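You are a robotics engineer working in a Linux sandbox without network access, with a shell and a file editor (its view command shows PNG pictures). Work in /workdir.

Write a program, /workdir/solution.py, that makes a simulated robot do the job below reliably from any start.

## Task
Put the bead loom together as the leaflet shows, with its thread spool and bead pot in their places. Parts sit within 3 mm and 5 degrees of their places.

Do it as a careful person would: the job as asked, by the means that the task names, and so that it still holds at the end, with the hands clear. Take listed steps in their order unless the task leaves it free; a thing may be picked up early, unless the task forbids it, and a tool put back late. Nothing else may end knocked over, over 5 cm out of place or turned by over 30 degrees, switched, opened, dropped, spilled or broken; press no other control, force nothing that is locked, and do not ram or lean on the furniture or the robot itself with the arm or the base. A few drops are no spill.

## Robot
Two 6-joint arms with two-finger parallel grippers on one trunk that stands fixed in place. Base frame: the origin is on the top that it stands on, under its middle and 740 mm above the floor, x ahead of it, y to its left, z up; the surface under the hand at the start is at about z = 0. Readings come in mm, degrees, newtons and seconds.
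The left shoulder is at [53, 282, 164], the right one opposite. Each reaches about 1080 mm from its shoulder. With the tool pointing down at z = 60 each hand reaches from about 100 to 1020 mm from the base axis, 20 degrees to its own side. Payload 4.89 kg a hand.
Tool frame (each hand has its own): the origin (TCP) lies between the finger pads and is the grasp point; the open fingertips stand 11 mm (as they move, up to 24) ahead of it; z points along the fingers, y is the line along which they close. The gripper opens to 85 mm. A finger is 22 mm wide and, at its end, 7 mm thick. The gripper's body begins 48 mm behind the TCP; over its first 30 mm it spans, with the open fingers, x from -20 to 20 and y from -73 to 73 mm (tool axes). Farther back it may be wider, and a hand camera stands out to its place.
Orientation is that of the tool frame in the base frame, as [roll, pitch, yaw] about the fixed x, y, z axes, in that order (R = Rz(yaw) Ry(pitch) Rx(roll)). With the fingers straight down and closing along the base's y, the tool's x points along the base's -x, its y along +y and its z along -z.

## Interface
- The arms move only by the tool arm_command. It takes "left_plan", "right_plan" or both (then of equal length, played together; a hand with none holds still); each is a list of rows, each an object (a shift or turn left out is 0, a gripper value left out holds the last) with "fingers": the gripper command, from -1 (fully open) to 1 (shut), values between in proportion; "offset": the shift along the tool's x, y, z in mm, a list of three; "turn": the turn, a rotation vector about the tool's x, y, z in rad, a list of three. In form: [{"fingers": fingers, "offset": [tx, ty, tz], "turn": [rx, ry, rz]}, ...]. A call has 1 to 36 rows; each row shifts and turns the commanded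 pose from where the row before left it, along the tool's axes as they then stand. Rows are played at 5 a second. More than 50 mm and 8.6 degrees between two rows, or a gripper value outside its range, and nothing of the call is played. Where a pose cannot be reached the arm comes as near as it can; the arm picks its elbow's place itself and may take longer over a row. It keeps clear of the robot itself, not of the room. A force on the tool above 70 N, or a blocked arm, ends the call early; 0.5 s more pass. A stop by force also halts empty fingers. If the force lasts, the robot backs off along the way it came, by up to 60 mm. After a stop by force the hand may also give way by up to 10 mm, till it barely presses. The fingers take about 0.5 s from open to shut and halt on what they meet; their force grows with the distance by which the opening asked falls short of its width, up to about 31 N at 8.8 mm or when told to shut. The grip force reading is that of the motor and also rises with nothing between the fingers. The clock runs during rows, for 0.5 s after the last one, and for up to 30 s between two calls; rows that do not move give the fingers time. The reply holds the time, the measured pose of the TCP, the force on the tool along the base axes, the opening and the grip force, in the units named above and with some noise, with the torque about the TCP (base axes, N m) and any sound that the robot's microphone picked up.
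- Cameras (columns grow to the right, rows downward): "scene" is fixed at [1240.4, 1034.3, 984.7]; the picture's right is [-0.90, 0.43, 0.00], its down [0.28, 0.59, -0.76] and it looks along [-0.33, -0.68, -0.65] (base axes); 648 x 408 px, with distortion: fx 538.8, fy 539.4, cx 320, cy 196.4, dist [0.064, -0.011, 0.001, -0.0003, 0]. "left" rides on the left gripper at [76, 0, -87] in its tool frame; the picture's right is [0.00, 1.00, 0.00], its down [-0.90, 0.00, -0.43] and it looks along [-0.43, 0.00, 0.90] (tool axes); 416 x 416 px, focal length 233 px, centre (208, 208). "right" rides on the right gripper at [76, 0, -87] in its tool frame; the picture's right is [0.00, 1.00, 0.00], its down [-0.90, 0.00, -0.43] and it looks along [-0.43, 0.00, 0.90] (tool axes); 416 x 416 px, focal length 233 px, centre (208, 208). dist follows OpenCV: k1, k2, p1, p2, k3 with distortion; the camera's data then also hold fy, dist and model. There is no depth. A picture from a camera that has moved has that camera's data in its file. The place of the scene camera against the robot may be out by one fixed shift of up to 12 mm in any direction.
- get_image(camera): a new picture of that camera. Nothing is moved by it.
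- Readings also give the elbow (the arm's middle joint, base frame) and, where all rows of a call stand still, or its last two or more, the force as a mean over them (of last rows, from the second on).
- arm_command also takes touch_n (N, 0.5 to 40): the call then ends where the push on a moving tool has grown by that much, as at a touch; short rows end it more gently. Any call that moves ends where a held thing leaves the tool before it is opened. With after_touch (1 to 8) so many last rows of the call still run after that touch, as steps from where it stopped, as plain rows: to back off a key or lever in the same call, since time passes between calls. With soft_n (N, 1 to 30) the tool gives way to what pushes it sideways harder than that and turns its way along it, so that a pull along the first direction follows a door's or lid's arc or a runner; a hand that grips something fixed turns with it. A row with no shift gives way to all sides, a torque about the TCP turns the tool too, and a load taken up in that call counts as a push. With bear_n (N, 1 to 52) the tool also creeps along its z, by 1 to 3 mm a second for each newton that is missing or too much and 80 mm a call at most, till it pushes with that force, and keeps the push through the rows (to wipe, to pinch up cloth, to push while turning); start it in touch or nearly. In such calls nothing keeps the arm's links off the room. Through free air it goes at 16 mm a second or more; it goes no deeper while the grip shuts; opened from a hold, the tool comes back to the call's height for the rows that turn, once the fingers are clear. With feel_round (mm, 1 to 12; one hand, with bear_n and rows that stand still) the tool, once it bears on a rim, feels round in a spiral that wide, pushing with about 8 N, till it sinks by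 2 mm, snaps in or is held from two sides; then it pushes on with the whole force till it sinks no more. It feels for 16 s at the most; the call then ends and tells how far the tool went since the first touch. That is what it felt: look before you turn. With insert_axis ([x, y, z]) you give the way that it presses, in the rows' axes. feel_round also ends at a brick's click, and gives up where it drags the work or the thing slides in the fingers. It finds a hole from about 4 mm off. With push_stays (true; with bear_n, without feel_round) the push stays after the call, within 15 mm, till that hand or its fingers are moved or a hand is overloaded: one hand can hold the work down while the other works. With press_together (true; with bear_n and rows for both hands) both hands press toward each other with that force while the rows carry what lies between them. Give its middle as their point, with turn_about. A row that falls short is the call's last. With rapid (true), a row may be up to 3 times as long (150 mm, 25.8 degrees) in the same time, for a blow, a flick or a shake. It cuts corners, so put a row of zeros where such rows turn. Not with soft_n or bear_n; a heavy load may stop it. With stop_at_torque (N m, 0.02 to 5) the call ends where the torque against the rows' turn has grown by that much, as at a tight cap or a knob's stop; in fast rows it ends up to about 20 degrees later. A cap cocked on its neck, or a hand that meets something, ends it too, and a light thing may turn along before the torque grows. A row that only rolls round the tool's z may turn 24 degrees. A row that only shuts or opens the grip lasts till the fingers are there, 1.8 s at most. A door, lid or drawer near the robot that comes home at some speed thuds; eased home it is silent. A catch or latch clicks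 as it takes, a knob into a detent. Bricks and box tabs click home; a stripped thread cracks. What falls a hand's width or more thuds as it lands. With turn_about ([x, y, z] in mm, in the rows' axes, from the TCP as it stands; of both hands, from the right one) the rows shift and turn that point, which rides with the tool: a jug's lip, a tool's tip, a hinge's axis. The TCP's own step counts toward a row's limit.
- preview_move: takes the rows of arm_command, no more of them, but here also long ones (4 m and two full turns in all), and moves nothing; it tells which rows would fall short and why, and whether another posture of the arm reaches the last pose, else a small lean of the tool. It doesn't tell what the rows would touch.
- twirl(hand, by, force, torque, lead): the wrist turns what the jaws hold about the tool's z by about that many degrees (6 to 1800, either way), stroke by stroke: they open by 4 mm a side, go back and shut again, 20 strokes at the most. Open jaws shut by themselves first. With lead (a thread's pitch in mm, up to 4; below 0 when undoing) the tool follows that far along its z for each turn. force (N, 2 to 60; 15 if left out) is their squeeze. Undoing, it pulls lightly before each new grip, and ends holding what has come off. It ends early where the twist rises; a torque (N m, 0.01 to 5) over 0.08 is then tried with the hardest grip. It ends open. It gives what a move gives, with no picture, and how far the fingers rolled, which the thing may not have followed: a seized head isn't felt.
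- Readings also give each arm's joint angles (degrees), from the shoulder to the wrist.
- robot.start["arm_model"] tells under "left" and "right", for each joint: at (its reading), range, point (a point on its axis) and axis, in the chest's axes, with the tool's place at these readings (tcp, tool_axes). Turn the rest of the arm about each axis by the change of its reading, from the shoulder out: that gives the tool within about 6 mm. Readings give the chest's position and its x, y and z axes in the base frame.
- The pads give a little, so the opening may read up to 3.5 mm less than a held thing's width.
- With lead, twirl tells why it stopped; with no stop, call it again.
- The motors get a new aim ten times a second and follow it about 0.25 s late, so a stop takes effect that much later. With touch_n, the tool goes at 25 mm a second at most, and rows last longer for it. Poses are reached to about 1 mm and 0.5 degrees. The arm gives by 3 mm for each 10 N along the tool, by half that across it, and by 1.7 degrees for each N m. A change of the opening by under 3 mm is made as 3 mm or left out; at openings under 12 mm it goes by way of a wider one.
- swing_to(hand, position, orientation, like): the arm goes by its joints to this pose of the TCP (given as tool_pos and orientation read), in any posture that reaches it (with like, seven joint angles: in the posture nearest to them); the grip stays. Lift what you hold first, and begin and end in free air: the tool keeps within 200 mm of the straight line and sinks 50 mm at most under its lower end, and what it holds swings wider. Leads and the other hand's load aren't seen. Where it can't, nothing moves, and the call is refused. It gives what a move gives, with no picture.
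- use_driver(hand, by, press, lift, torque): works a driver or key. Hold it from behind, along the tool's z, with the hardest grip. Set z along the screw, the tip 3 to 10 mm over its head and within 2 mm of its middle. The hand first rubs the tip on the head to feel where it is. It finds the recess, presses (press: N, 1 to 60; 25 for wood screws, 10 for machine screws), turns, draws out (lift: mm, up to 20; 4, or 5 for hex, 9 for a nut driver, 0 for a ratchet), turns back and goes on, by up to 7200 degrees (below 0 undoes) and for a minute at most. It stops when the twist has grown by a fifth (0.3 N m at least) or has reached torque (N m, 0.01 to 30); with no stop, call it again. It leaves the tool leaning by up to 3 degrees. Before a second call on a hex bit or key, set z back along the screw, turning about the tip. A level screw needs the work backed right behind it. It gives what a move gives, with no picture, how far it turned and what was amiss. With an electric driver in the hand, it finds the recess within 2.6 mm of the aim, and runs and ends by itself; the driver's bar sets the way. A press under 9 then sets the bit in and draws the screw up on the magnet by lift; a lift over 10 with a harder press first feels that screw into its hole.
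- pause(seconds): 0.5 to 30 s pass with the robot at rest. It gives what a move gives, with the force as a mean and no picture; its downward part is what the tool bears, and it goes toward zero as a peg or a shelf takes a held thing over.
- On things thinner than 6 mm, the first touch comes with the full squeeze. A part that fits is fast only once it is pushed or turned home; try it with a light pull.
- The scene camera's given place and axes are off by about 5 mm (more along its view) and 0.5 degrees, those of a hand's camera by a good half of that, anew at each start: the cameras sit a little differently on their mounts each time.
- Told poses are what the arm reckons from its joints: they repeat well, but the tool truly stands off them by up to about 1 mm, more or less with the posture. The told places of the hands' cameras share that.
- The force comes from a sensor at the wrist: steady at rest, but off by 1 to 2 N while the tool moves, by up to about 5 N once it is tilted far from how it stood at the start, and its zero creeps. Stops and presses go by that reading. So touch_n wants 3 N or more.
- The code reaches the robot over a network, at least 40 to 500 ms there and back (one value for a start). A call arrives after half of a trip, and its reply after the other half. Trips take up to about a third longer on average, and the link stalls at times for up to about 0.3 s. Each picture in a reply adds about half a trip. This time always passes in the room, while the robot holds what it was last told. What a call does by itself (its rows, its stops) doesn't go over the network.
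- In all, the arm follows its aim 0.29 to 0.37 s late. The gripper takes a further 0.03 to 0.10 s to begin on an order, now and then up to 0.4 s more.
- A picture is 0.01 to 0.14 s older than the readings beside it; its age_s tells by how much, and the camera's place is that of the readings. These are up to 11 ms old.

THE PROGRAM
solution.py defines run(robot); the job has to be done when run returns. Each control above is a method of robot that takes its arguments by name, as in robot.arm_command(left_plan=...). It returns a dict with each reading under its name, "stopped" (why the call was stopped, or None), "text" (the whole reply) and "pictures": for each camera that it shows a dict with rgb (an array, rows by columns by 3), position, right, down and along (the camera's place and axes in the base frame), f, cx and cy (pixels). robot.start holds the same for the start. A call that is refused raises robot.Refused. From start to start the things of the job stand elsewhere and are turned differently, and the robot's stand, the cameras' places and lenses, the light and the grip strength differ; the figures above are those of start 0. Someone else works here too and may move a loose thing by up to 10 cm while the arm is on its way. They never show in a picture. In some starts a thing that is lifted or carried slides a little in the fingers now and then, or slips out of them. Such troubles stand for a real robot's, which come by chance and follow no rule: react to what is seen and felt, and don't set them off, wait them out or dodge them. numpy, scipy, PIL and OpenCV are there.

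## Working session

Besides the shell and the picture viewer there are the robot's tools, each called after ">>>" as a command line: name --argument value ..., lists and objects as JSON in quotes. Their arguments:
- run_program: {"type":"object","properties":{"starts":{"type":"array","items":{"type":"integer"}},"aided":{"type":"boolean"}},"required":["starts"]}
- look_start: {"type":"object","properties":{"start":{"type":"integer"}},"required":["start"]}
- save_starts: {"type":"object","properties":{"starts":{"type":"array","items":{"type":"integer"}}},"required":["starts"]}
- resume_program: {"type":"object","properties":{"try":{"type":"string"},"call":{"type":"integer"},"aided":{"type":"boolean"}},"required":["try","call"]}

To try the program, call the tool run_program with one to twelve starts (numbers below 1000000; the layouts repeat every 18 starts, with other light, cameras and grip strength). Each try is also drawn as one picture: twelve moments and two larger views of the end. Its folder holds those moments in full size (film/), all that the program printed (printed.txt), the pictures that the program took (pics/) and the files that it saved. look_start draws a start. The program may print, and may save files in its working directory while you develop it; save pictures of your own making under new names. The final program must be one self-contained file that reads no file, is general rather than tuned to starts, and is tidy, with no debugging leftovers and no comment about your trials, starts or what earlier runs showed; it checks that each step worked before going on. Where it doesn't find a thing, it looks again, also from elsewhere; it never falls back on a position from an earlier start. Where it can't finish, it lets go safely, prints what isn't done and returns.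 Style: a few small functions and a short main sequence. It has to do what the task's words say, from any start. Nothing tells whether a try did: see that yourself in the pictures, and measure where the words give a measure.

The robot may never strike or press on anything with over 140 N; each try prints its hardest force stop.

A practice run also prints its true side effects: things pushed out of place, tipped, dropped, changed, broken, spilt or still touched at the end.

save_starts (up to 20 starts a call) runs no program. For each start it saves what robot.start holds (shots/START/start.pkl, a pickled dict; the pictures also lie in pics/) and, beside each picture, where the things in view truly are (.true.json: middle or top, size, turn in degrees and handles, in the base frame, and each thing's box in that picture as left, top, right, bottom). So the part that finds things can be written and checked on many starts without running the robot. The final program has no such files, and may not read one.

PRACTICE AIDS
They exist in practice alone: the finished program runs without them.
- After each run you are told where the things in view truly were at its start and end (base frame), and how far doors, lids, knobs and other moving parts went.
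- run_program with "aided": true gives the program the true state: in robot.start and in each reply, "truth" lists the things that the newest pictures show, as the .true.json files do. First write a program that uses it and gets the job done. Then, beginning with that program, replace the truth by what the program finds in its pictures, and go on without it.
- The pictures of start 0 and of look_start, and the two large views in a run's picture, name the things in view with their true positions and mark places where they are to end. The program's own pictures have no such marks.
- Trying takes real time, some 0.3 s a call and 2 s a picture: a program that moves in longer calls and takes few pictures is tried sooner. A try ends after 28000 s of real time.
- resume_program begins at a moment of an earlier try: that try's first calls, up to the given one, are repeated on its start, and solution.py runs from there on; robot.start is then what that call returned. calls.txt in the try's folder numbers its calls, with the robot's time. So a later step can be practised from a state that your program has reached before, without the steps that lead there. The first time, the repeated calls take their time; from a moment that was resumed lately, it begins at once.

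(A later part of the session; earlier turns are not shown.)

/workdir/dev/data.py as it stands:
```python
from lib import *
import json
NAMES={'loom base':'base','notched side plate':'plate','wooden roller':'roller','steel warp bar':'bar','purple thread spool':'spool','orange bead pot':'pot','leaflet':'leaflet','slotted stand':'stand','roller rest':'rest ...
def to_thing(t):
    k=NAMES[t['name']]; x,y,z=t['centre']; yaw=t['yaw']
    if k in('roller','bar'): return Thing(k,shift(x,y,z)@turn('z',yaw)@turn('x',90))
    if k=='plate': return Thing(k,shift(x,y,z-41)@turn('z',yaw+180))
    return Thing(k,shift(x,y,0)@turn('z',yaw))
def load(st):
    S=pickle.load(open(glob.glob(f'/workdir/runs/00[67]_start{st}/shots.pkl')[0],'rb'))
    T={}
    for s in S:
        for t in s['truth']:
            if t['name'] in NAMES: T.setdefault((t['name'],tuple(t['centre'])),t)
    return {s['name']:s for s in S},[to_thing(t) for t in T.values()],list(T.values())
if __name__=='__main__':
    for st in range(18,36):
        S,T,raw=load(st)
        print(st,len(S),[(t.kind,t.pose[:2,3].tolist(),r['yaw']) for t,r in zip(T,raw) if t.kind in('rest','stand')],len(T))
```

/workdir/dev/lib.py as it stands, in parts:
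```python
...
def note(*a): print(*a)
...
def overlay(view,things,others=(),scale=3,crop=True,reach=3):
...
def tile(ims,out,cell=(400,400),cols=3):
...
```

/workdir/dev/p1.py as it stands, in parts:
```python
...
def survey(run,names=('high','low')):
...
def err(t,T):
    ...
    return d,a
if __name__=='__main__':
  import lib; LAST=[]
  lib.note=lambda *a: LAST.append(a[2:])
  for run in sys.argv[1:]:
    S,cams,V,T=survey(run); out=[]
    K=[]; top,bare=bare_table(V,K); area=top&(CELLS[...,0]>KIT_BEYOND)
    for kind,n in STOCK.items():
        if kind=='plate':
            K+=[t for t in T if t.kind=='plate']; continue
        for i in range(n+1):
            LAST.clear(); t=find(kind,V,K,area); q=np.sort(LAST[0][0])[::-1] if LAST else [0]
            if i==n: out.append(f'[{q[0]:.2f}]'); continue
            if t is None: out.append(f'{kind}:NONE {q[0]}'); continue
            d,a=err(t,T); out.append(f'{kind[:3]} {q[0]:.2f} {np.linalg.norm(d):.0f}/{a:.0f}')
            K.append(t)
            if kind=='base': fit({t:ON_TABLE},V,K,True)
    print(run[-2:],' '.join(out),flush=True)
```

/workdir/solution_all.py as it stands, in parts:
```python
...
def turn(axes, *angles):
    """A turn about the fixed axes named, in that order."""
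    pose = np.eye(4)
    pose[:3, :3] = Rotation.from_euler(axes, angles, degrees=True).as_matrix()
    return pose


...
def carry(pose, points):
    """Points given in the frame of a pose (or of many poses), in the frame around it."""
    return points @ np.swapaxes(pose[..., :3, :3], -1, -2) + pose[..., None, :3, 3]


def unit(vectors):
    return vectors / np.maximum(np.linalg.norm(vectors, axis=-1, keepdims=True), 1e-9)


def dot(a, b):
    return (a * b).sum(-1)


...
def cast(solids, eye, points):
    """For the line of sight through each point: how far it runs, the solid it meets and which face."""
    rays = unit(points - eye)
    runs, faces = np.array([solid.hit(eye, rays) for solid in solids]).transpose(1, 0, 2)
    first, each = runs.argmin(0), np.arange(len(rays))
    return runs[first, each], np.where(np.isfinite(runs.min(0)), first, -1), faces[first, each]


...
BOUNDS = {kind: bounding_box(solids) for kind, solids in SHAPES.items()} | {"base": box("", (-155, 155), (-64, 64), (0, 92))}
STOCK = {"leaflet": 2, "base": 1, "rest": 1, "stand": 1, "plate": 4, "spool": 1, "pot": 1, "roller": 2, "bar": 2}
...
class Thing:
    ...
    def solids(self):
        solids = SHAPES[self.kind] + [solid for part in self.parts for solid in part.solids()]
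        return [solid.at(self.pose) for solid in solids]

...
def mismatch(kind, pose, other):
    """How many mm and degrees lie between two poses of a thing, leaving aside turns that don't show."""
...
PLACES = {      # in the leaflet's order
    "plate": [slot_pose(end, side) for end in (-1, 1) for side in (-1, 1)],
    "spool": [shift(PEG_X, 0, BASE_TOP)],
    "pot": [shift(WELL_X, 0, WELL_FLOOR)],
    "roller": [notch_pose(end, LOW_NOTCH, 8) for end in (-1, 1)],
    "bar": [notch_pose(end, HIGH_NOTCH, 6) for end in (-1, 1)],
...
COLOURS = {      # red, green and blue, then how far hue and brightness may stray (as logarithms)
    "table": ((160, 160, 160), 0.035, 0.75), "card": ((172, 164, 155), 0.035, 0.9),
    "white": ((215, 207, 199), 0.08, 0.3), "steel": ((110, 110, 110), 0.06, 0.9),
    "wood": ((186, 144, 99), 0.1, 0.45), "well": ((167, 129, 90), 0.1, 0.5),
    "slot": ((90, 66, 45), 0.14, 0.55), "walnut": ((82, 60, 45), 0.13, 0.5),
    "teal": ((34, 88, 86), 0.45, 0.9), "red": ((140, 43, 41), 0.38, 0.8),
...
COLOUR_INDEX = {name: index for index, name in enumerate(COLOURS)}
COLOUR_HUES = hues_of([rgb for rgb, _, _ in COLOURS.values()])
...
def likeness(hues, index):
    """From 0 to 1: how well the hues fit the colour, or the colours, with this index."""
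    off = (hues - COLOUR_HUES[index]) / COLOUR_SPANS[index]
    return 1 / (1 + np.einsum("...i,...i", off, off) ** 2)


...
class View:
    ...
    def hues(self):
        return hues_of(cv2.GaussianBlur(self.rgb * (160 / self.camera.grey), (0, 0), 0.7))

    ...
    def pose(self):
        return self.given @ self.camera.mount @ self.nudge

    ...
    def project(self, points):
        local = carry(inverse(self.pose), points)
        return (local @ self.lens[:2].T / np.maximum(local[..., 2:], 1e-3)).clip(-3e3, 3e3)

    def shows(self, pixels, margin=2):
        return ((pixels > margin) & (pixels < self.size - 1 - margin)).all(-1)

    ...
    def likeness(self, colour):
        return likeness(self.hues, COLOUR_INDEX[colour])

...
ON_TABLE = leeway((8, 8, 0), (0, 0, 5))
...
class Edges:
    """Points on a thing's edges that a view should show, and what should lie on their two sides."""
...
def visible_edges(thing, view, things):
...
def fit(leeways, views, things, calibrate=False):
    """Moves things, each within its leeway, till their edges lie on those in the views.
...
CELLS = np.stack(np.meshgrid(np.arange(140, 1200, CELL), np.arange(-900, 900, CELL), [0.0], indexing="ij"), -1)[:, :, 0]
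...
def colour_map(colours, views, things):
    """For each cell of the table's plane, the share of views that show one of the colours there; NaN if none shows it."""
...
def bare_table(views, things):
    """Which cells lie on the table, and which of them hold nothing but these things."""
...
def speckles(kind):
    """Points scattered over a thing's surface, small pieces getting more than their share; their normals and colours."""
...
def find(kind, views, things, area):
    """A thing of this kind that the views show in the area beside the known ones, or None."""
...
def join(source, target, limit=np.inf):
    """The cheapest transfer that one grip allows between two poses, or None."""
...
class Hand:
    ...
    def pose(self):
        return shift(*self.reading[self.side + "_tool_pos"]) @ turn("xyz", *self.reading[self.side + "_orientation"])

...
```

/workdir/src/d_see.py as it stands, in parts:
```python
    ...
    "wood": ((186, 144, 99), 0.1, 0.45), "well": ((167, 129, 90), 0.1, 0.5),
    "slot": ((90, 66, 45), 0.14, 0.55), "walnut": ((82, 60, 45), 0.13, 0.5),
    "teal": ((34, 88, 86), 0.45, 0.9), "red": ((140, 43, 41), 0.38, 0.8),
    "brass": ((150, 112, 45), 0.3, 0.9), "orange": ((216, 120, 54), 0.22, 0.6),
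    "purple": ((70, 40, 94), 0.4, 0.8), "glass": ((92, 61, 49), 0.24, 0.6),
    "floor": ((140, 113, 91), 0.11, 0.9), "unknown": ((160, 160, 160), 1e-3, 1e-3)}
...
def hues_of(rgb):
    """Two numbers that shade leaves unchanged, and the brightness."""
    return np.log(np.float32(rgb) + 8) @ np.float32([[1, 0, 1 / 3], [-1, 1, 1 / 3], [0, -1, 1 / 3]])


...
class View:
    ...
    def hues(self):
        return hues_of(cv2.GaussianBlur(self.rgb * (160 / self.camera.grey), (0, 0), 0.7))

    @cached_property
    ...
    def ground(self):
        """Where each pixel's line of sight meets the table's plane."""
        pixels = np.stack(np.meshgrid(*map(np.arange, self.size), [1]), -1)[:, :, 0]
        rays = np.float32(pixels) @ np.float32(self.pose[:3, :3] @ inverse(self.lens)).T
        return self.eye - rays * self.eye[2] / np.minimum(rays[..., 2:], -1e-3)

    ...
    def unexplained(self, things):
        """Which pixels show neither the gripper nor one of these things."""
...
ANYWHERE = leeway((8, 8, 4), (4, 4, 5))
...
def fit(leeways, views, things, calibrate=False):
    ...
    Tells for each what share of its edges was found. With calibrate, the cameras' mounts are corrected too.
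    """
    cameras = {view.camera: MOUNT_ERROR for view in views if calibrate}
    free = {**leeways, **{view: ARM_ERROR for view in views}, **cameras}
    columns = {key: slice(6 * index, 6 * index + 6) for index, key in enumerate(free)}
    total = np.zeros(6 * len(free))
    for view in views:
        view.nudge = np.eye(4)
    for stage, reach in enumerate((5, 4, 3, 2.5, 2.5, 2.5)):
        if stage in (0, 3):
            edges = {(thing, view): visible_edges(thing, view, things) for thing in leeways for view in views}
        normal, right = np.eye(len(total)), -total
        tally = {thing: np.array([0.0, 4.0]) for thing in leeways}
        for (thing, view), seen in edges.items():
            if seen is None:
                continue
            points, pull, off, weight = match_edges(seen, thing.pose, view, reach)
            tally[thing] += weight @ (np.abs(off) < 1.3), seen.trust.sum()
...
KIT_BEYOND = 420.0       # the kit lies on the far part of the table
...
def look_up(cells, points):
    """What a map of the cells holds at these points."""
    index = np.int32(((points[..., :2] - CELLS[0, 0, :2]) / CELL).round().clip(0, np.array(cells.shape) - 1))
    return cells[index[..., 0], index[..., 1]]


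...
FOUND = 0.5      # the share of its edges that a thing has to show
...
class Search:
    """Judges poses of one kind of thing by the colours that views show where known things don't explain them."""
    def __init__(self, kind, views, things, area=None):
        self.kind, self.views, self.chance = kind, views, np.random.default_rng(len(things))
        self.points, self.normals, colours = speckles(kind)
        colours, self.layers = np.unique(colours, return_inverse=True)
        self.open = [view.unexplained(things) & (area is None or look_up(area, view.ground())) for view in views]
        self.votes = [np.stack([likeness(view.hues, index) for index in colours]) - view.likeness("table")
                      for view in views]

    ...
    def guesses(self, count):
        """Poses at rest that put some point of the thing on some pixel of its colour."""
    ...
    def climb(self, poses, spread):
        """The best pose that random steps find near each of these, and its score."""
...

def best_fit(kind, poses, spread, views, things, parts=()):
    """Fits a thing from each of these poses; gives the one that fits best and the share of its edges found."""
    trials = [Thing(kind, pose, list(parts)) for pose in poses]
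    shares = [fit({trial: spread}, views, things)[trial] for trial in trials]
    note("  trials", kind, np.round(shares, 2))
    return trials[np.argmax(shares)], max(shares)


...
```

View /workdir/v/a.png

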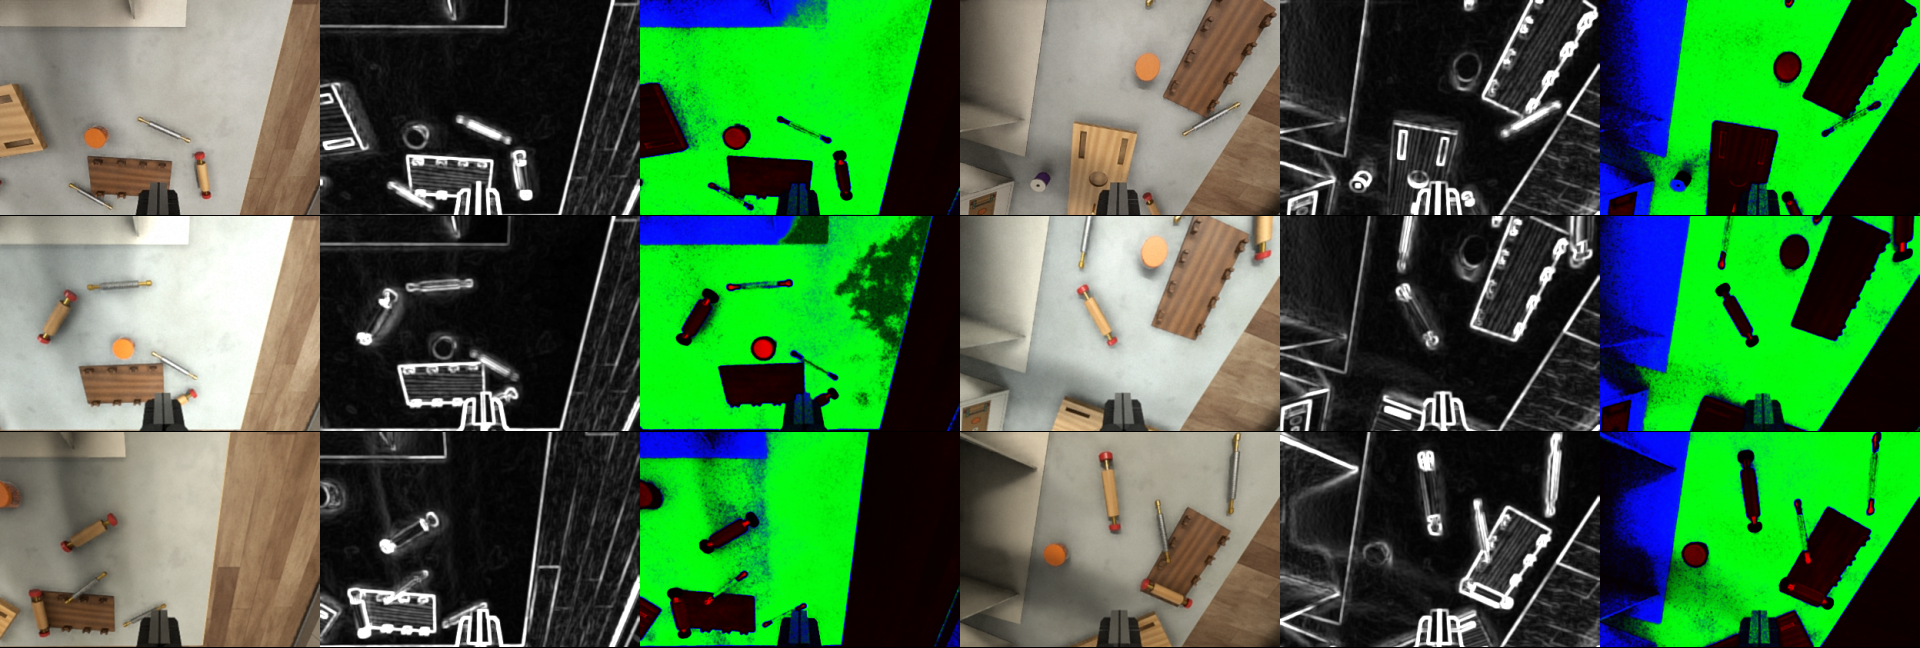

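```bash
cd /workdir; export OMP_NUM_THREADS=1; cat > dev/p3.py <<'EOF'
import sys,time; sys.path.insert(0,'/workdir/dev')
from p1 import *
from collections import defaultdict
np.set_printoptions(precision=2)
D=defaultdict(list); names=list(COLOURS)
for run in sorted(os.path.basename(p) for p in glob.glob('/workdir/runs/012_*')):
    S,cams,V,T=survey(run)
    base=[t for t in T if t.kind=='base'][0]
    b=find('base',V,[],bare_table(V,[])[0]&(CELLS[...,0]>420)); fit({b:ON_TABLE},V,[],True)
    T=[t for t in T if t is not base]+[b]
    fit({t:ON_TABLE for t in T},V,T,True)
    pickle.dump(([c.mount for c in cams.values()],[(t.kind,t.pose) for t in T]),open(f'/tmp/cal{run}.pkl','wb'))
    for v in V:
        br=v.hues[...,2]; rough=np.sqrt(np.maximum(cv2.blur(br*br,(5,5))-cv2.blur(br,(5,5))**2,0))
        H=np.dstack([v.hues,rough])
        sol=[s for t in T for s in t.solids()]+v.gripper
        for t in T:
            P,N,C=speckles(t.kind); P=carry(t.pose,P); N=N@t.pose[:3,:3].T
            px=v.project(P); ok=v.shows(px)&(dot(N,unit(v.eye-P))>0.5)
            if not ok.any(): continue
            ok[ok]=cast(sol,v.eye,P[ok])[0]>np.linalg.norm(P[ok]-v.eye,axis=1)-.5
            for p,c in zip(np.int32(px[ok].round()),C[ok]): D[t.kind,names[c]].append(H[p[1],p[0]])
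for (k,c),x in D.items():
    x=np.array(x); q=np.percentile(x,[15,50,85],axis=0)
    print(k,c,len(x),'model',COLOUR_HUES[COLOUR_INDEX[c]],'|',*q.T, 'like %.2f'%likeness(x[:,:3],COLOUR_INDEX[c]).mean())
EOF
python3 dev/p3.py | grep -v trials
```

```text
plate teal 1818 model [-0.83  0.02  4.28] | [-1.08 -0.88 -0.68] [-0.01 -0.    0.02] [4.04 4.41 4.71] [0.03 0.08 0.17] like 0.86
roller red 1057 model [1.07 0.04 4.27] | [0.49 0.82 1.04] [0.02 0.06 0.15] [4.05 4.4  4.72] [0.1  0.2  0.32] like 0.57
bar steel 1680 model [0.   0.   4.77] | [0.   0.02 0.04] [-0.03 -0.    0.02] [4.54 4.76 5.12] [0.09 0.16 0.28] like 0.79
bar brass 1934 model [0.28 0.82 4.61] | [0.08 0.15 0.23] [0.17 0.37 0.6 ] [4.46 4.73 5.05] [0.1  0.17 0.27] like 0.29
leaflet card 2609 model [0.05 0.05 5.14] | [0.04 0.05 0.07] [0.04 0.06 0.11] [4.35 4.91 5.2 ] [0.01 0.04 0.16] like 0.62
stand walnut 1289 model [0.28 0.25 4.23] | [-0.07  0.21  0.28] [0.12 0.22 0.28] [3.48 4.04 4.34] [0.04 0.1  0.21] like 0.47
base wood 2289 model [0.24 0.35 4.99] | [0.21 0.23 0.26] [0.3  0.35 0.38] [4.91 5.04 5.14] [0.02 0.03 0.06] like 0.87
base well 406 model [0.24 0.34 4.89] | [0.23 0.25 0.28] [0.34 0.37 0.4 ] [4.63 4.85 5.02] [0.03 0.06 0.12] like 0.83
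base slot 1407 model [0.28 0.33 4.29] | [0.23 0.27 0.33] [0.28 0.37 0.53] [4.08 4.45 4.71] [0.08 0.19 0.35] like 0.58
spool purple 313 model [ 0.49 -0.75  4.28] | [0.21 0.44 0.5 ] [-0.76 -0.68 -0.32] [4.   4.28 4.54] [0.06 0.16 0.29] like 0.78
spool white 1037 model [0.04 0.04 5.37] | [0.03 0.04 0.05] [0.01 0.04 0.05] [5.01 5.34 5.44] [0.02 0.12 0.31] like 0.79
pot orange 1128 model [0.56 0.72 4.8 ] | [0.39 0.52 0.6 ] [0.32 0.57 0.83] [4.64 4.9  5.13] [0.01 0.01 0.08] like 0.47
pot glass 223 model [0.37 0.19 4.29] | [0.32 0.46 0.57] [0.13 0.23 0.37] [4.16 4.3  4.45] [0.05 0.09 0.16] like 0.72
rest walnut 2685 model [0.28 0.25 4.23] | [0.23 0.31 0.35] [0.17 0.27 0.35] [3.94 4.43 4.64] [0.04 0.15 0.34] like 0.58
roller wood 1472 model [0.24 0.35 4.99] | [0.22 0.25 0.28] [0.3  0.35 0.39] [4.59 4.89 5.06] [0.03 0.07 0.16] like 0.75
roller brass 688 model [0.28 0.82 4.61] | [0.13 0.24 0.43] [0.24 0.45 0.64] [4.15 4.57 4.98] [0.14 0.23 0.39] like 0.32
base brass 70 model [0.28 0.82 4.61] | [0.27 0.33 0.41] [0.52 0.66 0.85] [4.43 4.6  4.78] [0.1  0.15 0.21] like 0.71
```

```bash
cd /workdir; export OMP_NUM_THREADS=1; python3 - <<'EOF'
import re
p='src/d_see.py'; s=open(p).read()
s=s.replace('''"slot": ((90, 66, 45), 0.14, 0.55), "walnut": ((82, 60, 45), 0.13, 0.5),
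    "teal": ((34, 88, 86), 0.45, 0.9), "red": ((140, 43, 41), 0.38, 0.8),
    "brass": ((150, 112, 45), 0.3, 0.9), "orange": ((216, 120, 54), 0.22, 0.6),
    "purple": ((70, 40, 94), 0.4, 0.8), "glass": ((92, 61, 49), 0.24, 0.6),''',
'''"slot": ((104, 77, 51), 0.14, 0.55), "walnut": ((88, 64, 47), 0.13, 0.65),
    "teal": ((34, 92, 92), 0.45, 0.9), "red": ((145, 53, 50), 0.4, 0.8),
    "brass": ((150, 124, 68), 0.27, 0.9), "orange": ((222, 126, 64), 0.28, 0.55),
    "purple": ((70, 42, 90), 0.4, 0.8), "glass": ((98, 60, 47), 0.24, 0.6),''')
s=s.replace('''        return hues_of(cv2.GaussianBlur(self.rgb * (160 / self.camera.grey), (0, 0), 0.7))
''','''        rgb = self.rgb * (160 / self.camera.grey)
        rgb = np.where(self.rgb.min(2, keepdims=True) > 242, rgb.mean(2, keepdims=True), rgb)      # glare has no hue
        return hues_of(cv2.GaussianBlur(rgb, (0, 0), 0.7))

    @cached_property
    def bare(self):
        """From 0 to 1: how much each pixel looks like the table, which is grey and even."""
        brightness = self.hues[..., 2]
        variance = cv2.blur(brightness ** 2, (5, 5)) - cv2.blur(brightness, (5, 5)) ** 2
        return self.likeness("table") / (1 + (variance / 0.07 ** 2) ** 2)
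''')
s=s.replace('''        self.votes = [np.stack([likeness(view.hues, index) for index in colours]) - view.likeness("table")
                      for view in views]''','''        self.votes = [np.stack([likeness(view.hues, index) for index in colours]) - view.bare for view in views]''')
i=s.index('def best_fit'); 
s=s[:i]+'''def best_fit(search, poses, spread, parts=()):
    """Fits a thing from each of these poses; gives the one that fits best, or None if none is convincing."""
    trials = [Thing(search.kind, pose, list(parts)) for pose in poses]
    shares = np.array([fit({trial: spread}, search.views, search.things)[trial] for trial in trials])
    scores = search.scores(np.array([trial.pose for trial in trials]))
    twins = [any(other.kind == trial.kind and np.linalg.norm(other.middle - trial.middle) < 10 for other in search.things)
             for trial in trials]
    merits = np.where(twins, 0, shares + 0.5 * scores)
    note("  trials", search.kind, np.round(shares, 2), np.round(scores, 2), twins)
    return trials[merits.argmax()] if merits.max() > FOUND else None


def find(kind, views, things, area):
    """A thing of this kind that the views show in the area beside the known ones, or None."""
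    search = Search(kind, views, things, area)
    poses = search.guesses(6000)
    if not len(poses):
        return None
    spread = ANYWHERE if kind in PLACES else ON_TABLE
    wide = spread * ([max(1, BOUNDS[kind].half.max() / 50)] * 3 + [2] * 3)
    poses, scores = search.climb(poses[np.argsort(-search.scores(poses))[:24]], wide)
    starts = []
    for pose in poses[np.argsort(-scores)][:(scores > 0.5 * scores.max()).sum()]:
        if len(starts) < 4 and all(max(mismatch(kind, pose, start)) > 12 for start in starts):
            starts.append(pose)
    if kind in ("base", "plate"):
        starts += [pose @ turn("z", 180) for pose in starts]
    return best_fit(search, starts, spread) if starts else None


def locate(thing, spread, views, things):
    """Corrects the pose of a thing that lies about where it is expected; tells whether it is there."""
    search = Search(thing.kind, views, [other for other in things if other is not thing])
    poses, scores = search.climb(np.tile(thing.pose, (4, 1, 1)), spread)
    found = best_fit(search, [thing.pose, poses[scores.argmax()]], spread, thing.parts)
    if found:
        thing.pose = found.pose
    return bool(found)
'''
s=s.replace('''        self.kind, self.views, self.chance = kind, views, np.random.default_rng(len(things))
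''','''        self.kind, self.views, self.things = kind, views, things
        self.chance = np.random.default_rng(len(things))
''')
open(p,'w').write(s)
p='dev/p1.py'; s=open(p).read()
i=s.index("if __name__")
s=s[:i]+'''if __name__=='__main__':
  import lib; LAST=[]
  lib.note=lambda *a: LAST.append(a[2:])
  def best():
    if not LAST: return '--'
    sh,sc,tw=LAST[0]; m=np.where(tw,0,sh+.5*sc); i=m.argmax(); return '%2.0f+%2.0f'%(sh[i]*100,sc[i]*100)+'T'*tw[i]
  for run in sys.argv[1:]:
    S,cams,V,T=survey(run); out=[]; t0=time.time()
    K=[]; top,bare=bare_table(V,K); area=top&(CELLS[...,0]>KIT_BEYOND)
    for kind,n in STOCK.items():
        if kind=='plate':
            K+=[t for t in T if t.kind=='plate']; continue
        out.append('|'+kind[:3])
        for i in range(n+1):
            LAST.clear(); t=find(kind,V,K,None if kind=='leaflet' else area)
            if i==n: out.append(f'[{best()}]'); continue
            if t is None: out.append(f'NONE {best()}'); continue
            d,a=err(t,T); out.append(f'{best()} {np.linalg.norm(d):.0f}/{a:.0f}')
            K.append(t)
            if kind=='base': fit({t:ON_TABLE},V,K,True)
    print(run[-2:],' '.join(out),'%.0fs'%(time.time()-t0),flush=True)
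'''
open(p,'w').write(s)
EOF
(python3 dev/p1.py 012_start{41,42,58,61} > /tmp/o1 2>&1 & python3 dev/p1.py 012_start{62,63,64,65} > /tmp/o2 2>&1; wait); cat /tmp/o1 /tmp/o2
```

```text
41 |lea 61+31 1/0 52+25 5/1 [17+24] |bas 96+40 1/0 [16+10] |res 72+34 2/0 [ 6+24] |sta NONE 38+19 [37+18] |spo 89+31 1/1 [11+16] |pot 91+39 3/4 [36+24] |rol 80+39 3/1 75+36 4/0 [24+ 9] |bar 63+35 3/2 NONE  9+21 [19+13] 37s
42 |lea 48+30 2/1 39+28 481/94 [40+23] |bas 89+40 1/0 [12+10] |res 68+37 0/0 [16+17] |sta NONE 37+17 [37+18] |spo 88+36 2/2 [ 9+23] |pot 76+43 1/4 [35+22] |rol 76+43 2/2 73+43 1/1 [40+ 8] |bar 54+31 3/0 68+39 1/0 [43+20] 38s
58 |lea NONE 31+28 NONE 15+28 [42+28] |bas 84+37 3/0 [16+ 7] |res 69+34 2/0 [ 9+25] |sta NONE 40+19 [38+19] |spo 94+43 1/1 [11+29] |pot 70+28 3/7 [21+24] |rol 73+33 2/0 71+34 1/0 [ 8+17] |bar 76+36 3/1 54+25 6/5 [84+19] 36s
61 |lea 56+29 2/0 78+23 3/0 [47+20] |bas 93+39 0/0 [21+13] |res 57+29 1/1 [12+23] |sta 46+20 541/35 [39+18] |spo 88+37 2/2 [ 9+19] |pot 80+47 1/1 [32+28] |rol 82+44 4/1 80+47 1/0 [51+16] |bar 76+41 2/2 66+42 2/1 [58+15] 36s
62 |lea 70+32 1/0 NONE 22+30 [39+30] |bas 94+37 1/0 [20+10] |res 74+36 1/0 [23+16] |sta NONE 37+14 [36+13] |spo 91+34 2/2 [28+21] |pot 88+25 3/9 [50+21] |rol 81+31 6/1 76+39 1/1 [30+ 4] |bar 58+32 10/8 52+30 175/37 [31+22] 36s
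63 |lea 52+29 6/0 NONE 25+26 [19+25] |bas 91+37 2/0 [16+15] |res 69+32 1/0 [15+26] |sta NONE 28+16 [27+15] |spo 76+37 2/4 [ 9+32] |pot 94+32 5/8 [40+23] |rol 73+38 2/2 79+31 2/3 [22+17] |bar 55+36 2/2 70+40 1/2 [30+15] 37s
64 |lea NONE 18+27 58+26 570/11 [75+25] |bas 92+38 2/0 [16+13] |res 57+29 1/1 [54+14] |sta 78+15 1/0 [23+ 6] |spo 75+34 2/2 [19+34] |pot 53+17 2/4 [35+18] |rol 87+36 0/0 62+32 1/1 [47+16] |bar 66+36 4/5 71+37 1/2 [31+26] 34s
65 |lea 48+22 67/0 76+20 2/0 [76+14] |bas 98+34 1/0 [10+ 8] |res 80+34 2/0 [16+15] |sta 85+14 2/0 [46+10] |spo 93+45 2/0 [13+16] |pot 75+30 2/4 [86+19T] |rol 80+38 1/0 79+37 7/3 [44+15] |bar 86+42 1/0 71+37 2/1 [40+19] 34s
```

```bash
cd /workdir; export OMP_NUM_THREADS=1; cat > dev/p4.py <<'EOF'
import sys,time; sys.path.insert(0,'/workdir/dev')
from p1 import *
def yaw(p): return np.degrees(np.arctan2(p[1,0],p[0,0]))
def d(p): return '(%.0f %.0f %.0f)'%(p[0,3],p[1,3],yaw(p))
for run in sys.argv[1:]:
    S,cams,V,T=survey(run)
    L=[t for t in T if t.kind=='leaflet']
    s=Search('leaflet',V,[],None)
    print(run,'true',[d(l.pose) for l in L],s.scores(np.array([l.pose for l in L]))*100)
    P,sc=s.climb(np.array([l.pose for l in L]),ON_TABLE*3); print('  climbed',[d(p) for p in P],sc*100)
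    P=s.guesses(6000); wide=ON_TABLE*([4.2]*3+[2]*3)
    P,sc=s.climb(P[np.argsort(-s.scores(P))[:24]],wide); o=np.argsort(-sc)
    print('  ',*[d(P[i])+'%.0f'%(100*sc[i]) for i in o[:24:2]])
EOF
python3 dev/p4.py 012_start{42,58,62,63,64}
```

```text
012_start42 true ['(554 135 -90)', '(540 -339 86)'] [25.6 28.8]
  climbed ['(556 160 -91)', '(541 -335 89)'] [27.9 31.1]
   (541 -335 88)31 (541 -334 89)31 (542 -335 88)31 (418 -828 178)30 (417 -826 179)29 (386 -828 170)29 (549 -214 89)28 (562 139 -98)27 (413 -857 -1)27 (552 -29 92)27 (548 -165 87)26 (469 -917 99)24
012_start58 true ['(554 235 -90)', '(537 -260 106)'] [26.4 20.8]
  climbed ['(560 260 -91)', '(542 -286 108)'] [29.5 22.8]
   (563 258 -92)30 (567 258 -92)29 (558 243 -90)28 (568 257 -94)28 (584 245 -96)28 (553 224 93)27 (552 267 95)26 (552 265 94)26 (555 222 91)26 (571 257 87)25 (570 255 85)25 (564 241 91)25
012_start62 true ['(554 285 -90)', '(515 -184 87)'] [16.2 30.8]
  climbed ['(559 302 -88)', '(514 -186 87)'] [21.4 32.6]
   (514 -186 87)33 (379 -680 -171)32 (376 -678 -171)32 (381 -678 -174)31 (375 -682 -172)31 (382 -688 -167)31 (303 -758 133)30 (521 -79 89)29 (415 -769 -91)29 (392 -768 117)29 (294 -688 165)28 (523 -795 -87)28
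012_start63 true ['(563 -232 81)', '(554 235 -90)'] [30.  24.8]
  climbed ['(558 -246 81)', '(554 256 -91)'] [32.8 26.7]
   (557 -259 81)32 (557 -265 81)32 (558 -253 82)31 (381 -764 168)28 (425 -748 -0)27 (381 -750 170)27 (382 -771 170)27 (450 -833 -98)27 (419 -762 -16)26 (483 -722 -173)26 (491 -767 122)26 (506 -792 74)25
012_start64 true ['(554 185 -90)', '(518 -285 79)'] [24.3 24.8]
  climbed ['(554 210 -91)', '(512 -291 77)'] [27.9 31.3]
   (381 -807 161)31 (378 -801 169)31 (378 -804 171)31 (379 -800 168)31 (446 -772 172)30 (385 -803 178)30 (413 -800 -12)29 (415 -798 -8)29 (494 -864 -80)29 (473 -776 1)28 (462 -755 11)28 (515 -793 -167)28
```

```bash
cd /workdir; export OMP_NUM_THREADS=1; cat > dev/p5.py <<'EOF'
import sys,time; sys.path.insert(0,'/workdir/dev')
from p1 import *
ims=[]
for run in sorted(os.path.basename(p) for p in glob.glob('/workdir/runs/012_*')):
    S,cams,V,T=survey(run)
    a=colour_map(['table'],V,[]); b=colour_map(['card'],V,[]); c=colour_map(['floor'],V,[])
    im=np.uint8(255*np.nan_to_num(np.stack([b,a,c],-1),nan=1))
    top,bare=bare_table(V,[])
    im[top^ndimage.binary_erosion(top)]=(0,255,255)
    ims.append(im[::-1,::-1].copy())
tile(ims,'/workdir/v/a.png',(480,283),4)
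EOF
python3 dev/p5.py
```

```text
(no output)
```

View /workdir/v/a.png

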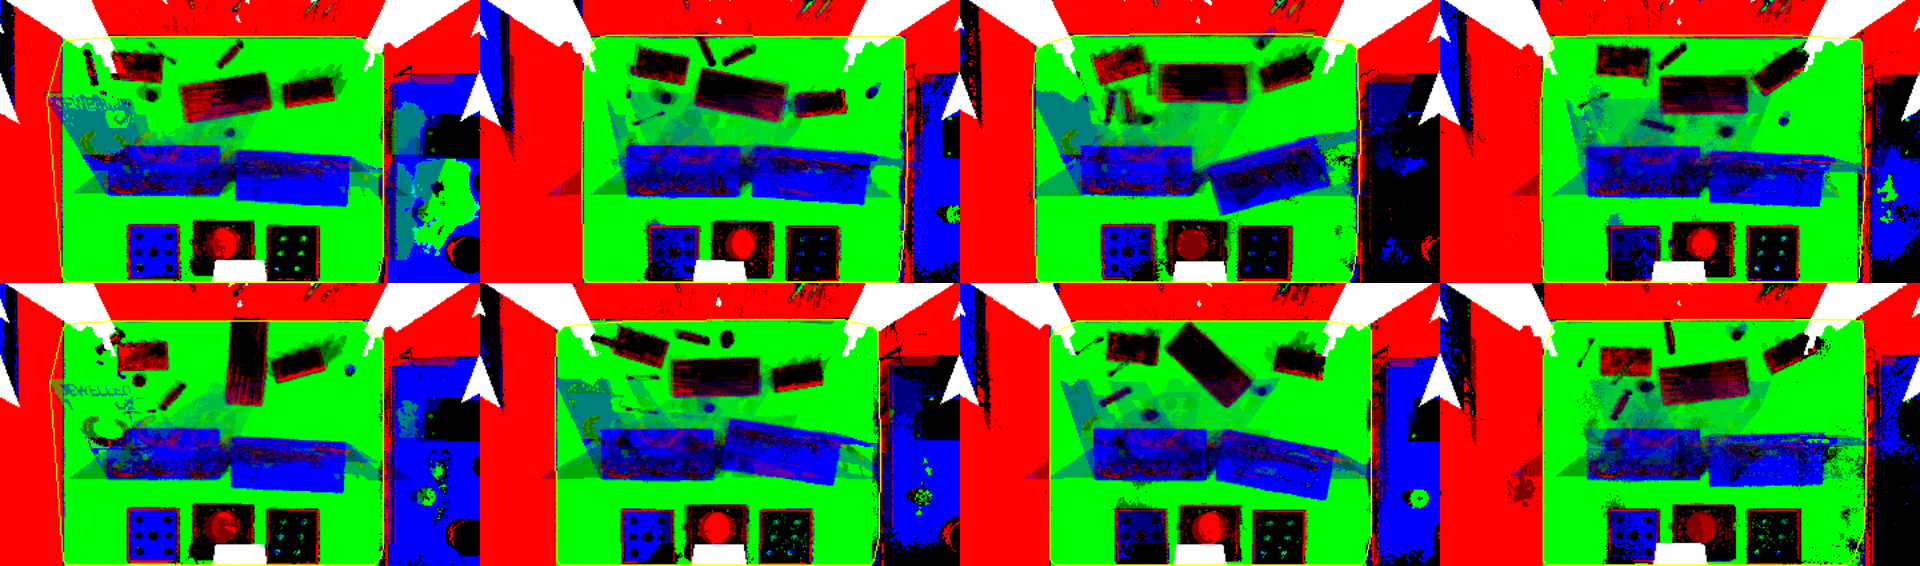

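```bash
cd /workdir; export OMP_NUM_THREADS=1; python3 - <<'EOF'
p='src/d_see.py'; s=open(p).read()
s=s.replace('''    for stage, reach in enumerate((5, 4, 3, 2.5, 2.5, 2.5)):
        if stage in (0, 3):''','''    widest = max(5, max(BOUNDS[thing.kind].half.max() for thing in leeways) / 15)
    for stage, reach in enumerate(np.geomspace(widest, 2.5, 6).tolist() + [2.5] * 2):
        if stage in (0, 4):''')
s=s.replace('''        self.open = [view.unexplained(things) & (area is None or look_up(area, view.ground())) for view in views]
''','''        self.open = [view.unexplained(things) & (area is None or look_up(area, view.ground())) for view in views]
''')
s=s.replace('''    search = Search(kind, views, things, area)
    poses = search.guesses(6000)
    if not len(poses):
        return None
    spread = ANYWHERE if kind in PLACES else ON_TABLE
    wide = spread * ([max(1, BOUNDS[kind].half.max() / 50)] * 3 + [2] * 3)
''','''    search, size = Search(kind, views, things, None if kind == "leaflet" else area), BOUNDS[kind].half.max()
    poses = search.guesses(6000)
    poses = poses[look_up(area, poses @ BOUNDS[kind].pose[:, 3])]
    if not len(poses):
        return None
    spread = ANYWHERE if kind in PLACES else ON_TABLE
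    wide = spread * ([max(1, size / 50)] * 3 + [2] * 3)
''')
s=s.replace('''all(max(mismatch(kind, pose, start)) > 12 for start in starts)''','''all(max(mismatch(kind, pose, start)) > max(12, size / 5) for start in starts)''')
s=s.replace('''    if kind in ("base", "plate"):''','''    if kind in ("base", "plate", "leaflet"):''')
s=s.replace('''    note("  trials", search.kind, np.round(shares, 2), np.round(scores, 2), twins)''','''    note("  trials", search.kind, np.round(shares, 2), np.round(scores, 2), twins, trials)''')
open(p,'w').write(s)
p='dev/p1.py'; s=open(p).read()
s=s.replace("sh,sc,tw=LAST[0];","sh,sc,tw,tr=LAST[0];").replace("+'T'*tw[i]","+'T'*tw[i]+' %.0f/%.0f'%(np.linalg.norm(err(tr[i],T)[0]),err(tr[i],T)[1])")
s=s.replace("None if kind=='leaflet' else area","area").replace("out.append(f'{best()} {np.linalg.norm(d):.0f}/{a:.0f}')","out.append(best())")
s=s.replace("        if kind=='plate':\n            K+=[t for t in T if t.kind=='plate']; continue\n","        if kind=='plate': continue\n        if kind=='stand': K+=[t for t in T if t.kind=='plate']\n")
s=s.replace("for i in range(n+1):","for i in range(n+(kind in PLACES)):")
open(p,'w').write(s)
EOF
(python3 dev/p1.py 012_start{41,42,58,61} > /tmp/o1 2>&1 & python3 dev/p1.py 012_start{62,63,64,65} > /tmp/o2 2>&1; wait); cat /tmp/o1 /tmp/o2
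```

```text
41 |lea 71+24 3/0 57+31 1/0 |bas 97+40 1/0 |res 34+35 17/1 |sta 91+27 0/0 |spo 91+31 0/1 [12+-2 366/81] |pot 89+40 4/6 [33+31 89/73] |rol 84+39 2/1 77+35 14/2 [20+14 179/27] |bar 61+35 2/0 NONE 15+16 946/26 [12+17 953/30] 29s
42 |lea 55+29 3/0 41+23 46/0 |bas 94+42 1/0 |res 68+37 2/0 |sta 89+19 2/1 |spo 87+37 2/2 [ 8+24 899/29] |pot 82+47 1/4 [20+22 258/19] |rol 76+44 2/1 74+45 1/2 [38+20 215/44] |bar 68+38 1/0 64+35 2/2 [63+30 403/6] 30s
58 |lea 46+28 3/0 78+23 3/0 |bas 89+41 2/0 |res 70+34 2/0 |sta 91+23 1/0 |spo 94+43 1/0 [10+12 505/2] |pot 76+33 3/6 [17+22 641/64] |rol 77+43 2/1 77+38 1/1 [24+ 4 195/75] |bar 77+39 3/1 38+26 11/8 [ 8+20 396/64] 31s
61 |lea 79+24 1/0 73+29 2/0 |bas 93+39 0/0 |res 68+27 4/0 |sta 97+28 2/0 |spo 90+37 2/3 [15+16 419/13] |pot 81+47 2/2 [17+26 367/11] |rol 84+44 5/0 79+45 1/1 [55+ 9 119/86] |bar 74+45 1/1 70+41 2/1 [21+15 18/62] 30s
62 |lea 70+32 1/0 52+16 3/0 |bas 97+40 1/0 |res 70+36 1/0 |sta 89+29 1/0 |spo 91+35 3/2 [12+ 9 674/77] |pot 86+27 4/4 [42+12 552/85] |rol 76+39 1/1 75+34 18/2 [58+13 388/46] |bar 83+25 140/46 69+43 8/7 [35+28 613/12] 29s
63 |lea 76+26 2/0 76+29 3/0 |bas 97+40 2/0 |res 56+33 6/0 |sta 95+24 1/0 |spo 93+40 2/4 [33+18 156/16] |pot 94+28 3/10 [34+12 360/157] |rol 76+40 1/0 77+30 2/4 [20+18 244/5] |bar 71+40 1/2 61+42 2/2 [53+18 385/48] 30s
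64 |lea 72+26 6/0 73+26 1/0 |bas 96+37 2/0 |res 61+29 1/1 |sta 90+28 1/0 |spo 91+42 2/2 [28+ 7 299/69] |pot 71+26 2/6 [31+22 210/14] |rol 87+37 0/0 72+39 2/2 [16+20 295/23] |bar 63+37 4/5 53+ 8 25/5 [74+35 1/1] 30s
65 |lea 60+21 35/0 59+18 39/0 |bas 96+35 1/0 |res 75+33 1/0 |sta 96+25 2/0 |spo 94+45 2/1 [24+26 530/22] |pot 73+29 1/6 [91+19T 5/7] |rol 83+39 1/0 79+35 7/0 [46+15 182/9] |bar 85+42 1/0 83+33 3/3 [33+20 240/36] 32s
```

```bash
cd /workdir; export OMP_NUM_THREADS=1; cat > dev/p6.py <<'EOF'
import sys,time; sys.path.insert(0,'/workdir/dev')
from p1 import *
import lib; LAST=[]
lib.note=lambda *a: LAST.append(a[2:])
ims=[]
for arg in sys.argv[1:]:
    run,kind,idx=arg.split(':'); run='012_start'+run
    S,cams,V,T=survey(run); top,bare=bare_table(V,[]); area=top&(CELLS[...,0]>KIT_BEYOND); K=[]
    for k,n in STOCK.items():
        if k=='plate': continue
        if k=='stand': K+=[t for t in T if t.kind=='plate']
        for i in range(n if k!=kind else int(idx)+1):
            LAST.clear(); t=find(k,V,K,area)
            if t: K.append(t)
            if k=='base': fit({t:ON_TABLE},V,K,True)
        if k==kind: break
    sh,sc,tw,tr=LAST[0]; t=tr[np.where(tw,0,sh+.5*sc).argmax()]
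    print(arg,t.middle,err(t,T),sh,sc)
    vs=sorted(V,key=lambda v:-len((visible_edges(t,v,K) or Edges([],0,0)).points))[:3]
    ims+=[overlay(v,[t],K,4) for v in vs]
tile(ims,'/workdir/v/a.png',(300,300),6)
EOF
python3 dev/p6.py 62:bar:0 42:bar:2 62:roller:1 41:rest:0 65:leaflet:0 64:bar:1
```

```text
62:bar:0 [712.9 374.6   7.8] (array([0.9, 0.6, 1.8]), np.float64(3.65116218653006)) [0.7 0.3 0.7 0.1] [0.4 0.2 0.2 0.2]
42:bar:2 [975.3 -68.6  17.2] (array([ 223.3, -330.6,   11.2]), np.float64(12.669220592917547)) [0.3 0.5 0.1 0.3] [ 0.3  0.2 -0.1  0.3]
62:roller:1 [964.9 478.7  21.6] (array([-4.1, -3.3, 10.6]), np.float64(1.3503307062125016)) [0.8 0.8 0.6 0.8] [0.3 0.3 0.3 0.3]
41:rest:0 [943.1 399.5  12. ] (array([ 3.1, 16.5,  0. ]), np.float64(0.7237252200771707)) [0.3 0.3] [0.3 0.3]
65:leaflet:0 [ 533.4 -356.7  124.1] (array([ -1.3, -34.7,  -0. ]), np.float64(0.00527285318619204)) [0.3 0.5 0.6 0.3 0.4 0.4 0.6 0.3] [0.2 0.2 0.2 0.2 0.2 0.2 0.1 0.2]
64:bar:1 [886.4 288.7   6.7] (array([ 1.4,  0.7, -3.3]), np.float64(5.2171410827038684)) [0.7 0.5 0.6 0.2] [0.4 0.3 0.3 0.3]
```

View /workdir/v/a.png

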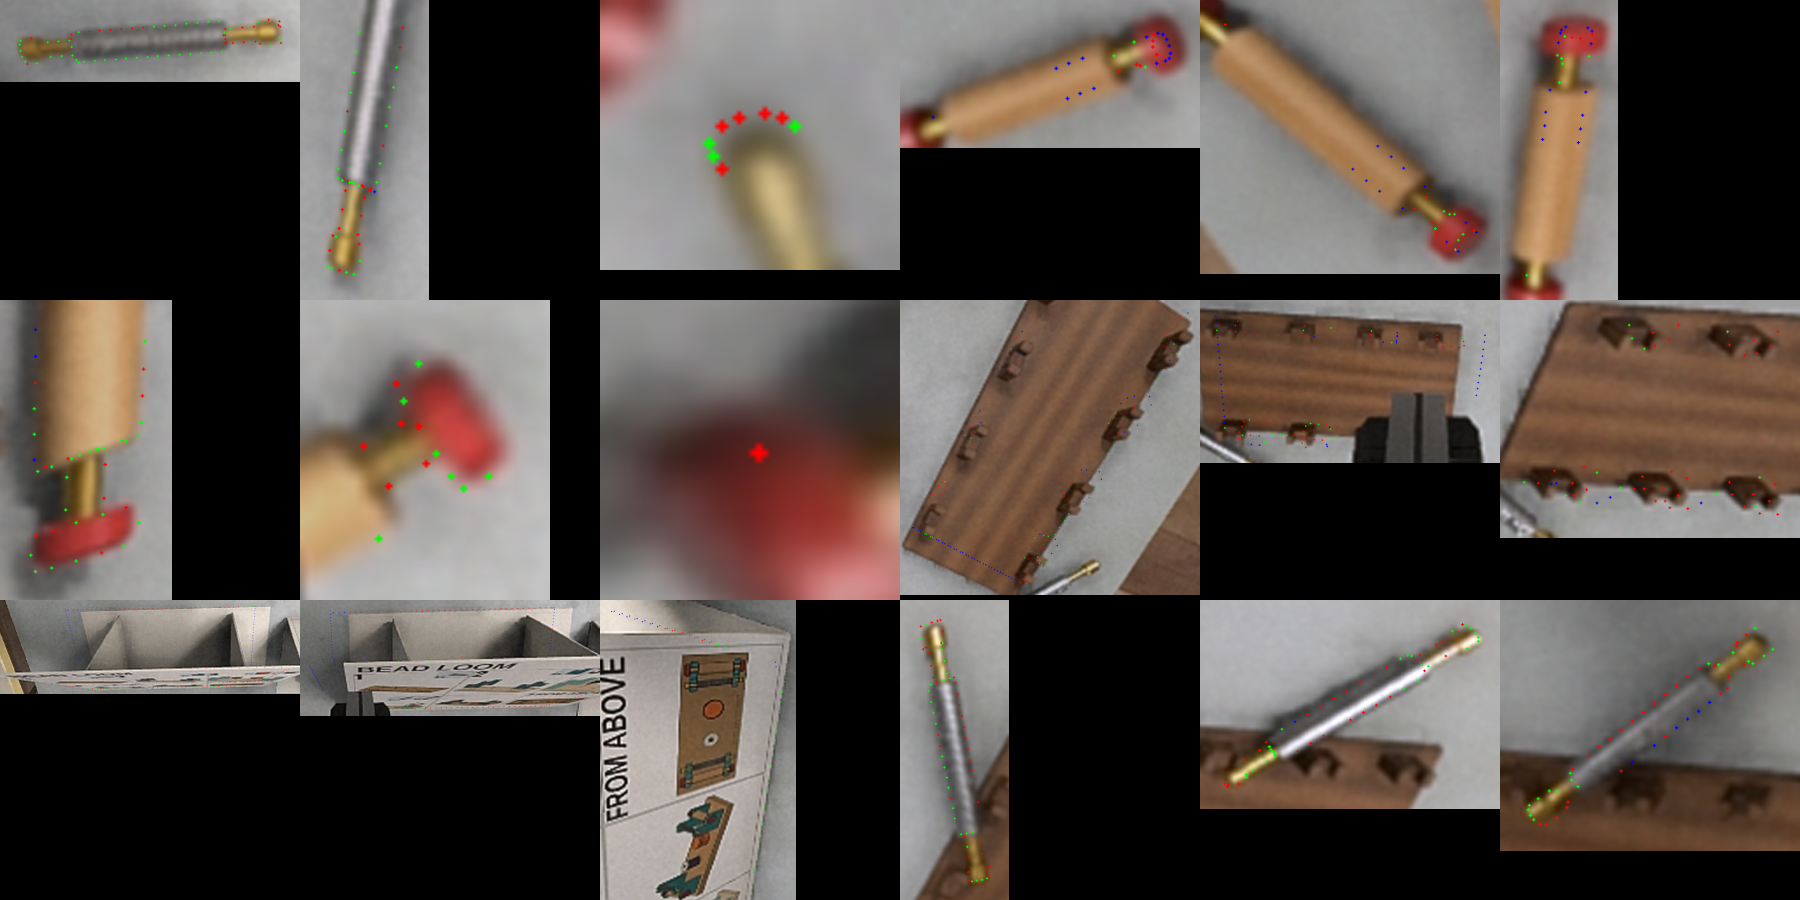

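```bash
cd /workdir; df -h . | tail -1; ls runs/012_start41 runs/012_start41/pics | head -24; grep -h -E "^W (shut|up)|SETBACK|leaflet off" runs/012_start6[12]/log.txt | cut -c1-150 | head -24; grep -h "feel_round" runs/011_*/log.txt | cut -c1-420 | head -3; grep -h "touch_n" runs/011_start36/log.txt | cut -c1-260 | head -4
```

```text
/dev/vda        252G  2.6G   79G   4% /
runs/012_start41:
calls.txt
film
film.png
log.txt
pics
printed.txt
shots.pkl
solution.py

runs/012_start41/pics:
000_left.json
000_left.png
000_right.json
000_right.png
000_scene.json
000_scene.png
007_left.json
007_left.png
010_left.json
010_left.png
012_right.json
012_right.png
015_right.json
W shut [2.3, 1.0, -1.5] [-0.15, 0.31, 0.09] 2.7
W up [0.5, 0.3, -5.9] [-0.05, 0.19, 0.03] 2.7
leaflet off [-0.87  2.17 -0.41  0.01  0.    0.  ] 0
W shut [-0.3, -0.3, -0.2] [0.01, -0.03, -0.01] 2.7
W up [-0.2, -0.2, -2.7] [-0.02, 0.07, 0.02] 2.7
leaflet off [  0.78  -8.42 -13.49   0.    -0.    -0.  ] 0
W shut [-2.5, -0.1, 0.4] [-0.02, -0.2, 0.01] 2.7
W up [-1.4, 0.7, -2.2] [-0.13, -0.04, -0.04] 2.7
leaflet off [ 16.12  -5.75 -12.46   0.01   0.    -0.01] 0
W shut [-0.3, 0.0, 0.3] [-0.09, -0.08, 0.15] 3.3
W up [-0.5, 0.1, -2.8] [-0.05, 0.03, 0.0] 2.7
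leaflet off [ 0.5  -0.04  0.2  -0.   -0.    0.  ] 0
W shut [0.7, 1.8, 0.5] [-0.16, 0.04, 0.0] 3.3
W up [0.5, 1.7, -3.4] [-0.13, 0.09, 0.04] 2.7
leaflet off [ 0.35  1.96 -0.31  0.01  0.    0.  ] 0
W shut [1.1, 0.1, -0.5] [0.03, 0.08, 0.07] 2.8
W up [0.1, 0.2, -3.8] [0.01, -0.02, 0.07] 2.8
leaflet off [-0.17  3.12 -1.37  0.    0.   -0.01] 0
W shut [-0.2, 0.4, -0.9] [-0.14, -0.11, -0.02] 2.8
W up [-0.2, 0.1, -4.3] [-0.03, 0.03, -0.07] 2.8
leaflet off [-1.05  2.48 -0.21  0.01  0.    0.01] 0
W shut [-0.3, 0.0, -0.3] [-0.11, -0.1, -0.18] 2.8
W up [-0.3, 0.5, -3.7] [-0.08, 0.07, -0.1] 2.8
leaflet off [ 0.45 -3.17 -8.58  0.   -0.    0.  ] 0
right 238.3 2 {'bear_n': 10, 'feel_round': 4, 'insert_axis': [0.013962180339145272, 1.214306433183765e-16, 0.999902524009304]} [ 797.5 -144.9   75.3] 12.0 [-6.8, 6.1, 9.4] None
right 297.7 2 {'bear_n': 10, 'feel_round': 4, 'insert_axis': [-0.001745328365898309, 1.2240642527361345e-16, 0.9999984769132877]} [803.2  46.7  75.4] 12.0 [-2.8, 7.2, 6.1] None
right 340.8 2 {'bear_n': 10, 'feel_round': 4, 'insert_axis': [-0.49697396102755537, 0.007572586033086526, 0.8677324115194461]} [887.9  44.5  68.2] 12.0 [1.0, 0.9, 1.4] stopped in row 2 (right hand): it sank and bears again, or is held from two sides; the commanded pose is now the measured one
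left 49.5 23 {'touch_n': 5} [379.9 546.1 241.4] 2.8 [0.3, 0.5, 0.3] stopped in row 22 (left hand): the force on the tool changed by as much as was asked; the commanded pose now lies on the row's line, as far along as the tool got
right 92.9 23 {'touch_n': 5} [ 380.2 -583.7  242. ] 2.8 [1.5, -0.3, -1.7] stopped in row 21 (right hand): the force on the tool changed by as much as was asked; the commanded pose now lies on the row's line, as far along as the tool got
right 142.7 12 {'touch_n': 4} [ 811.7 -405.7   72.9] 26.0 [0.3, 0.0, 0.4] None
right 171.1 15 {'touch_n': 4} [ 882.  -146.4   75.8] 12.0 [0.1, 0.3, 0.6] stopped in row 11 (right hand): the force on the tool changed by as much as was asked; the commanded pose now lies on the row's line, as far along as the tool got
```

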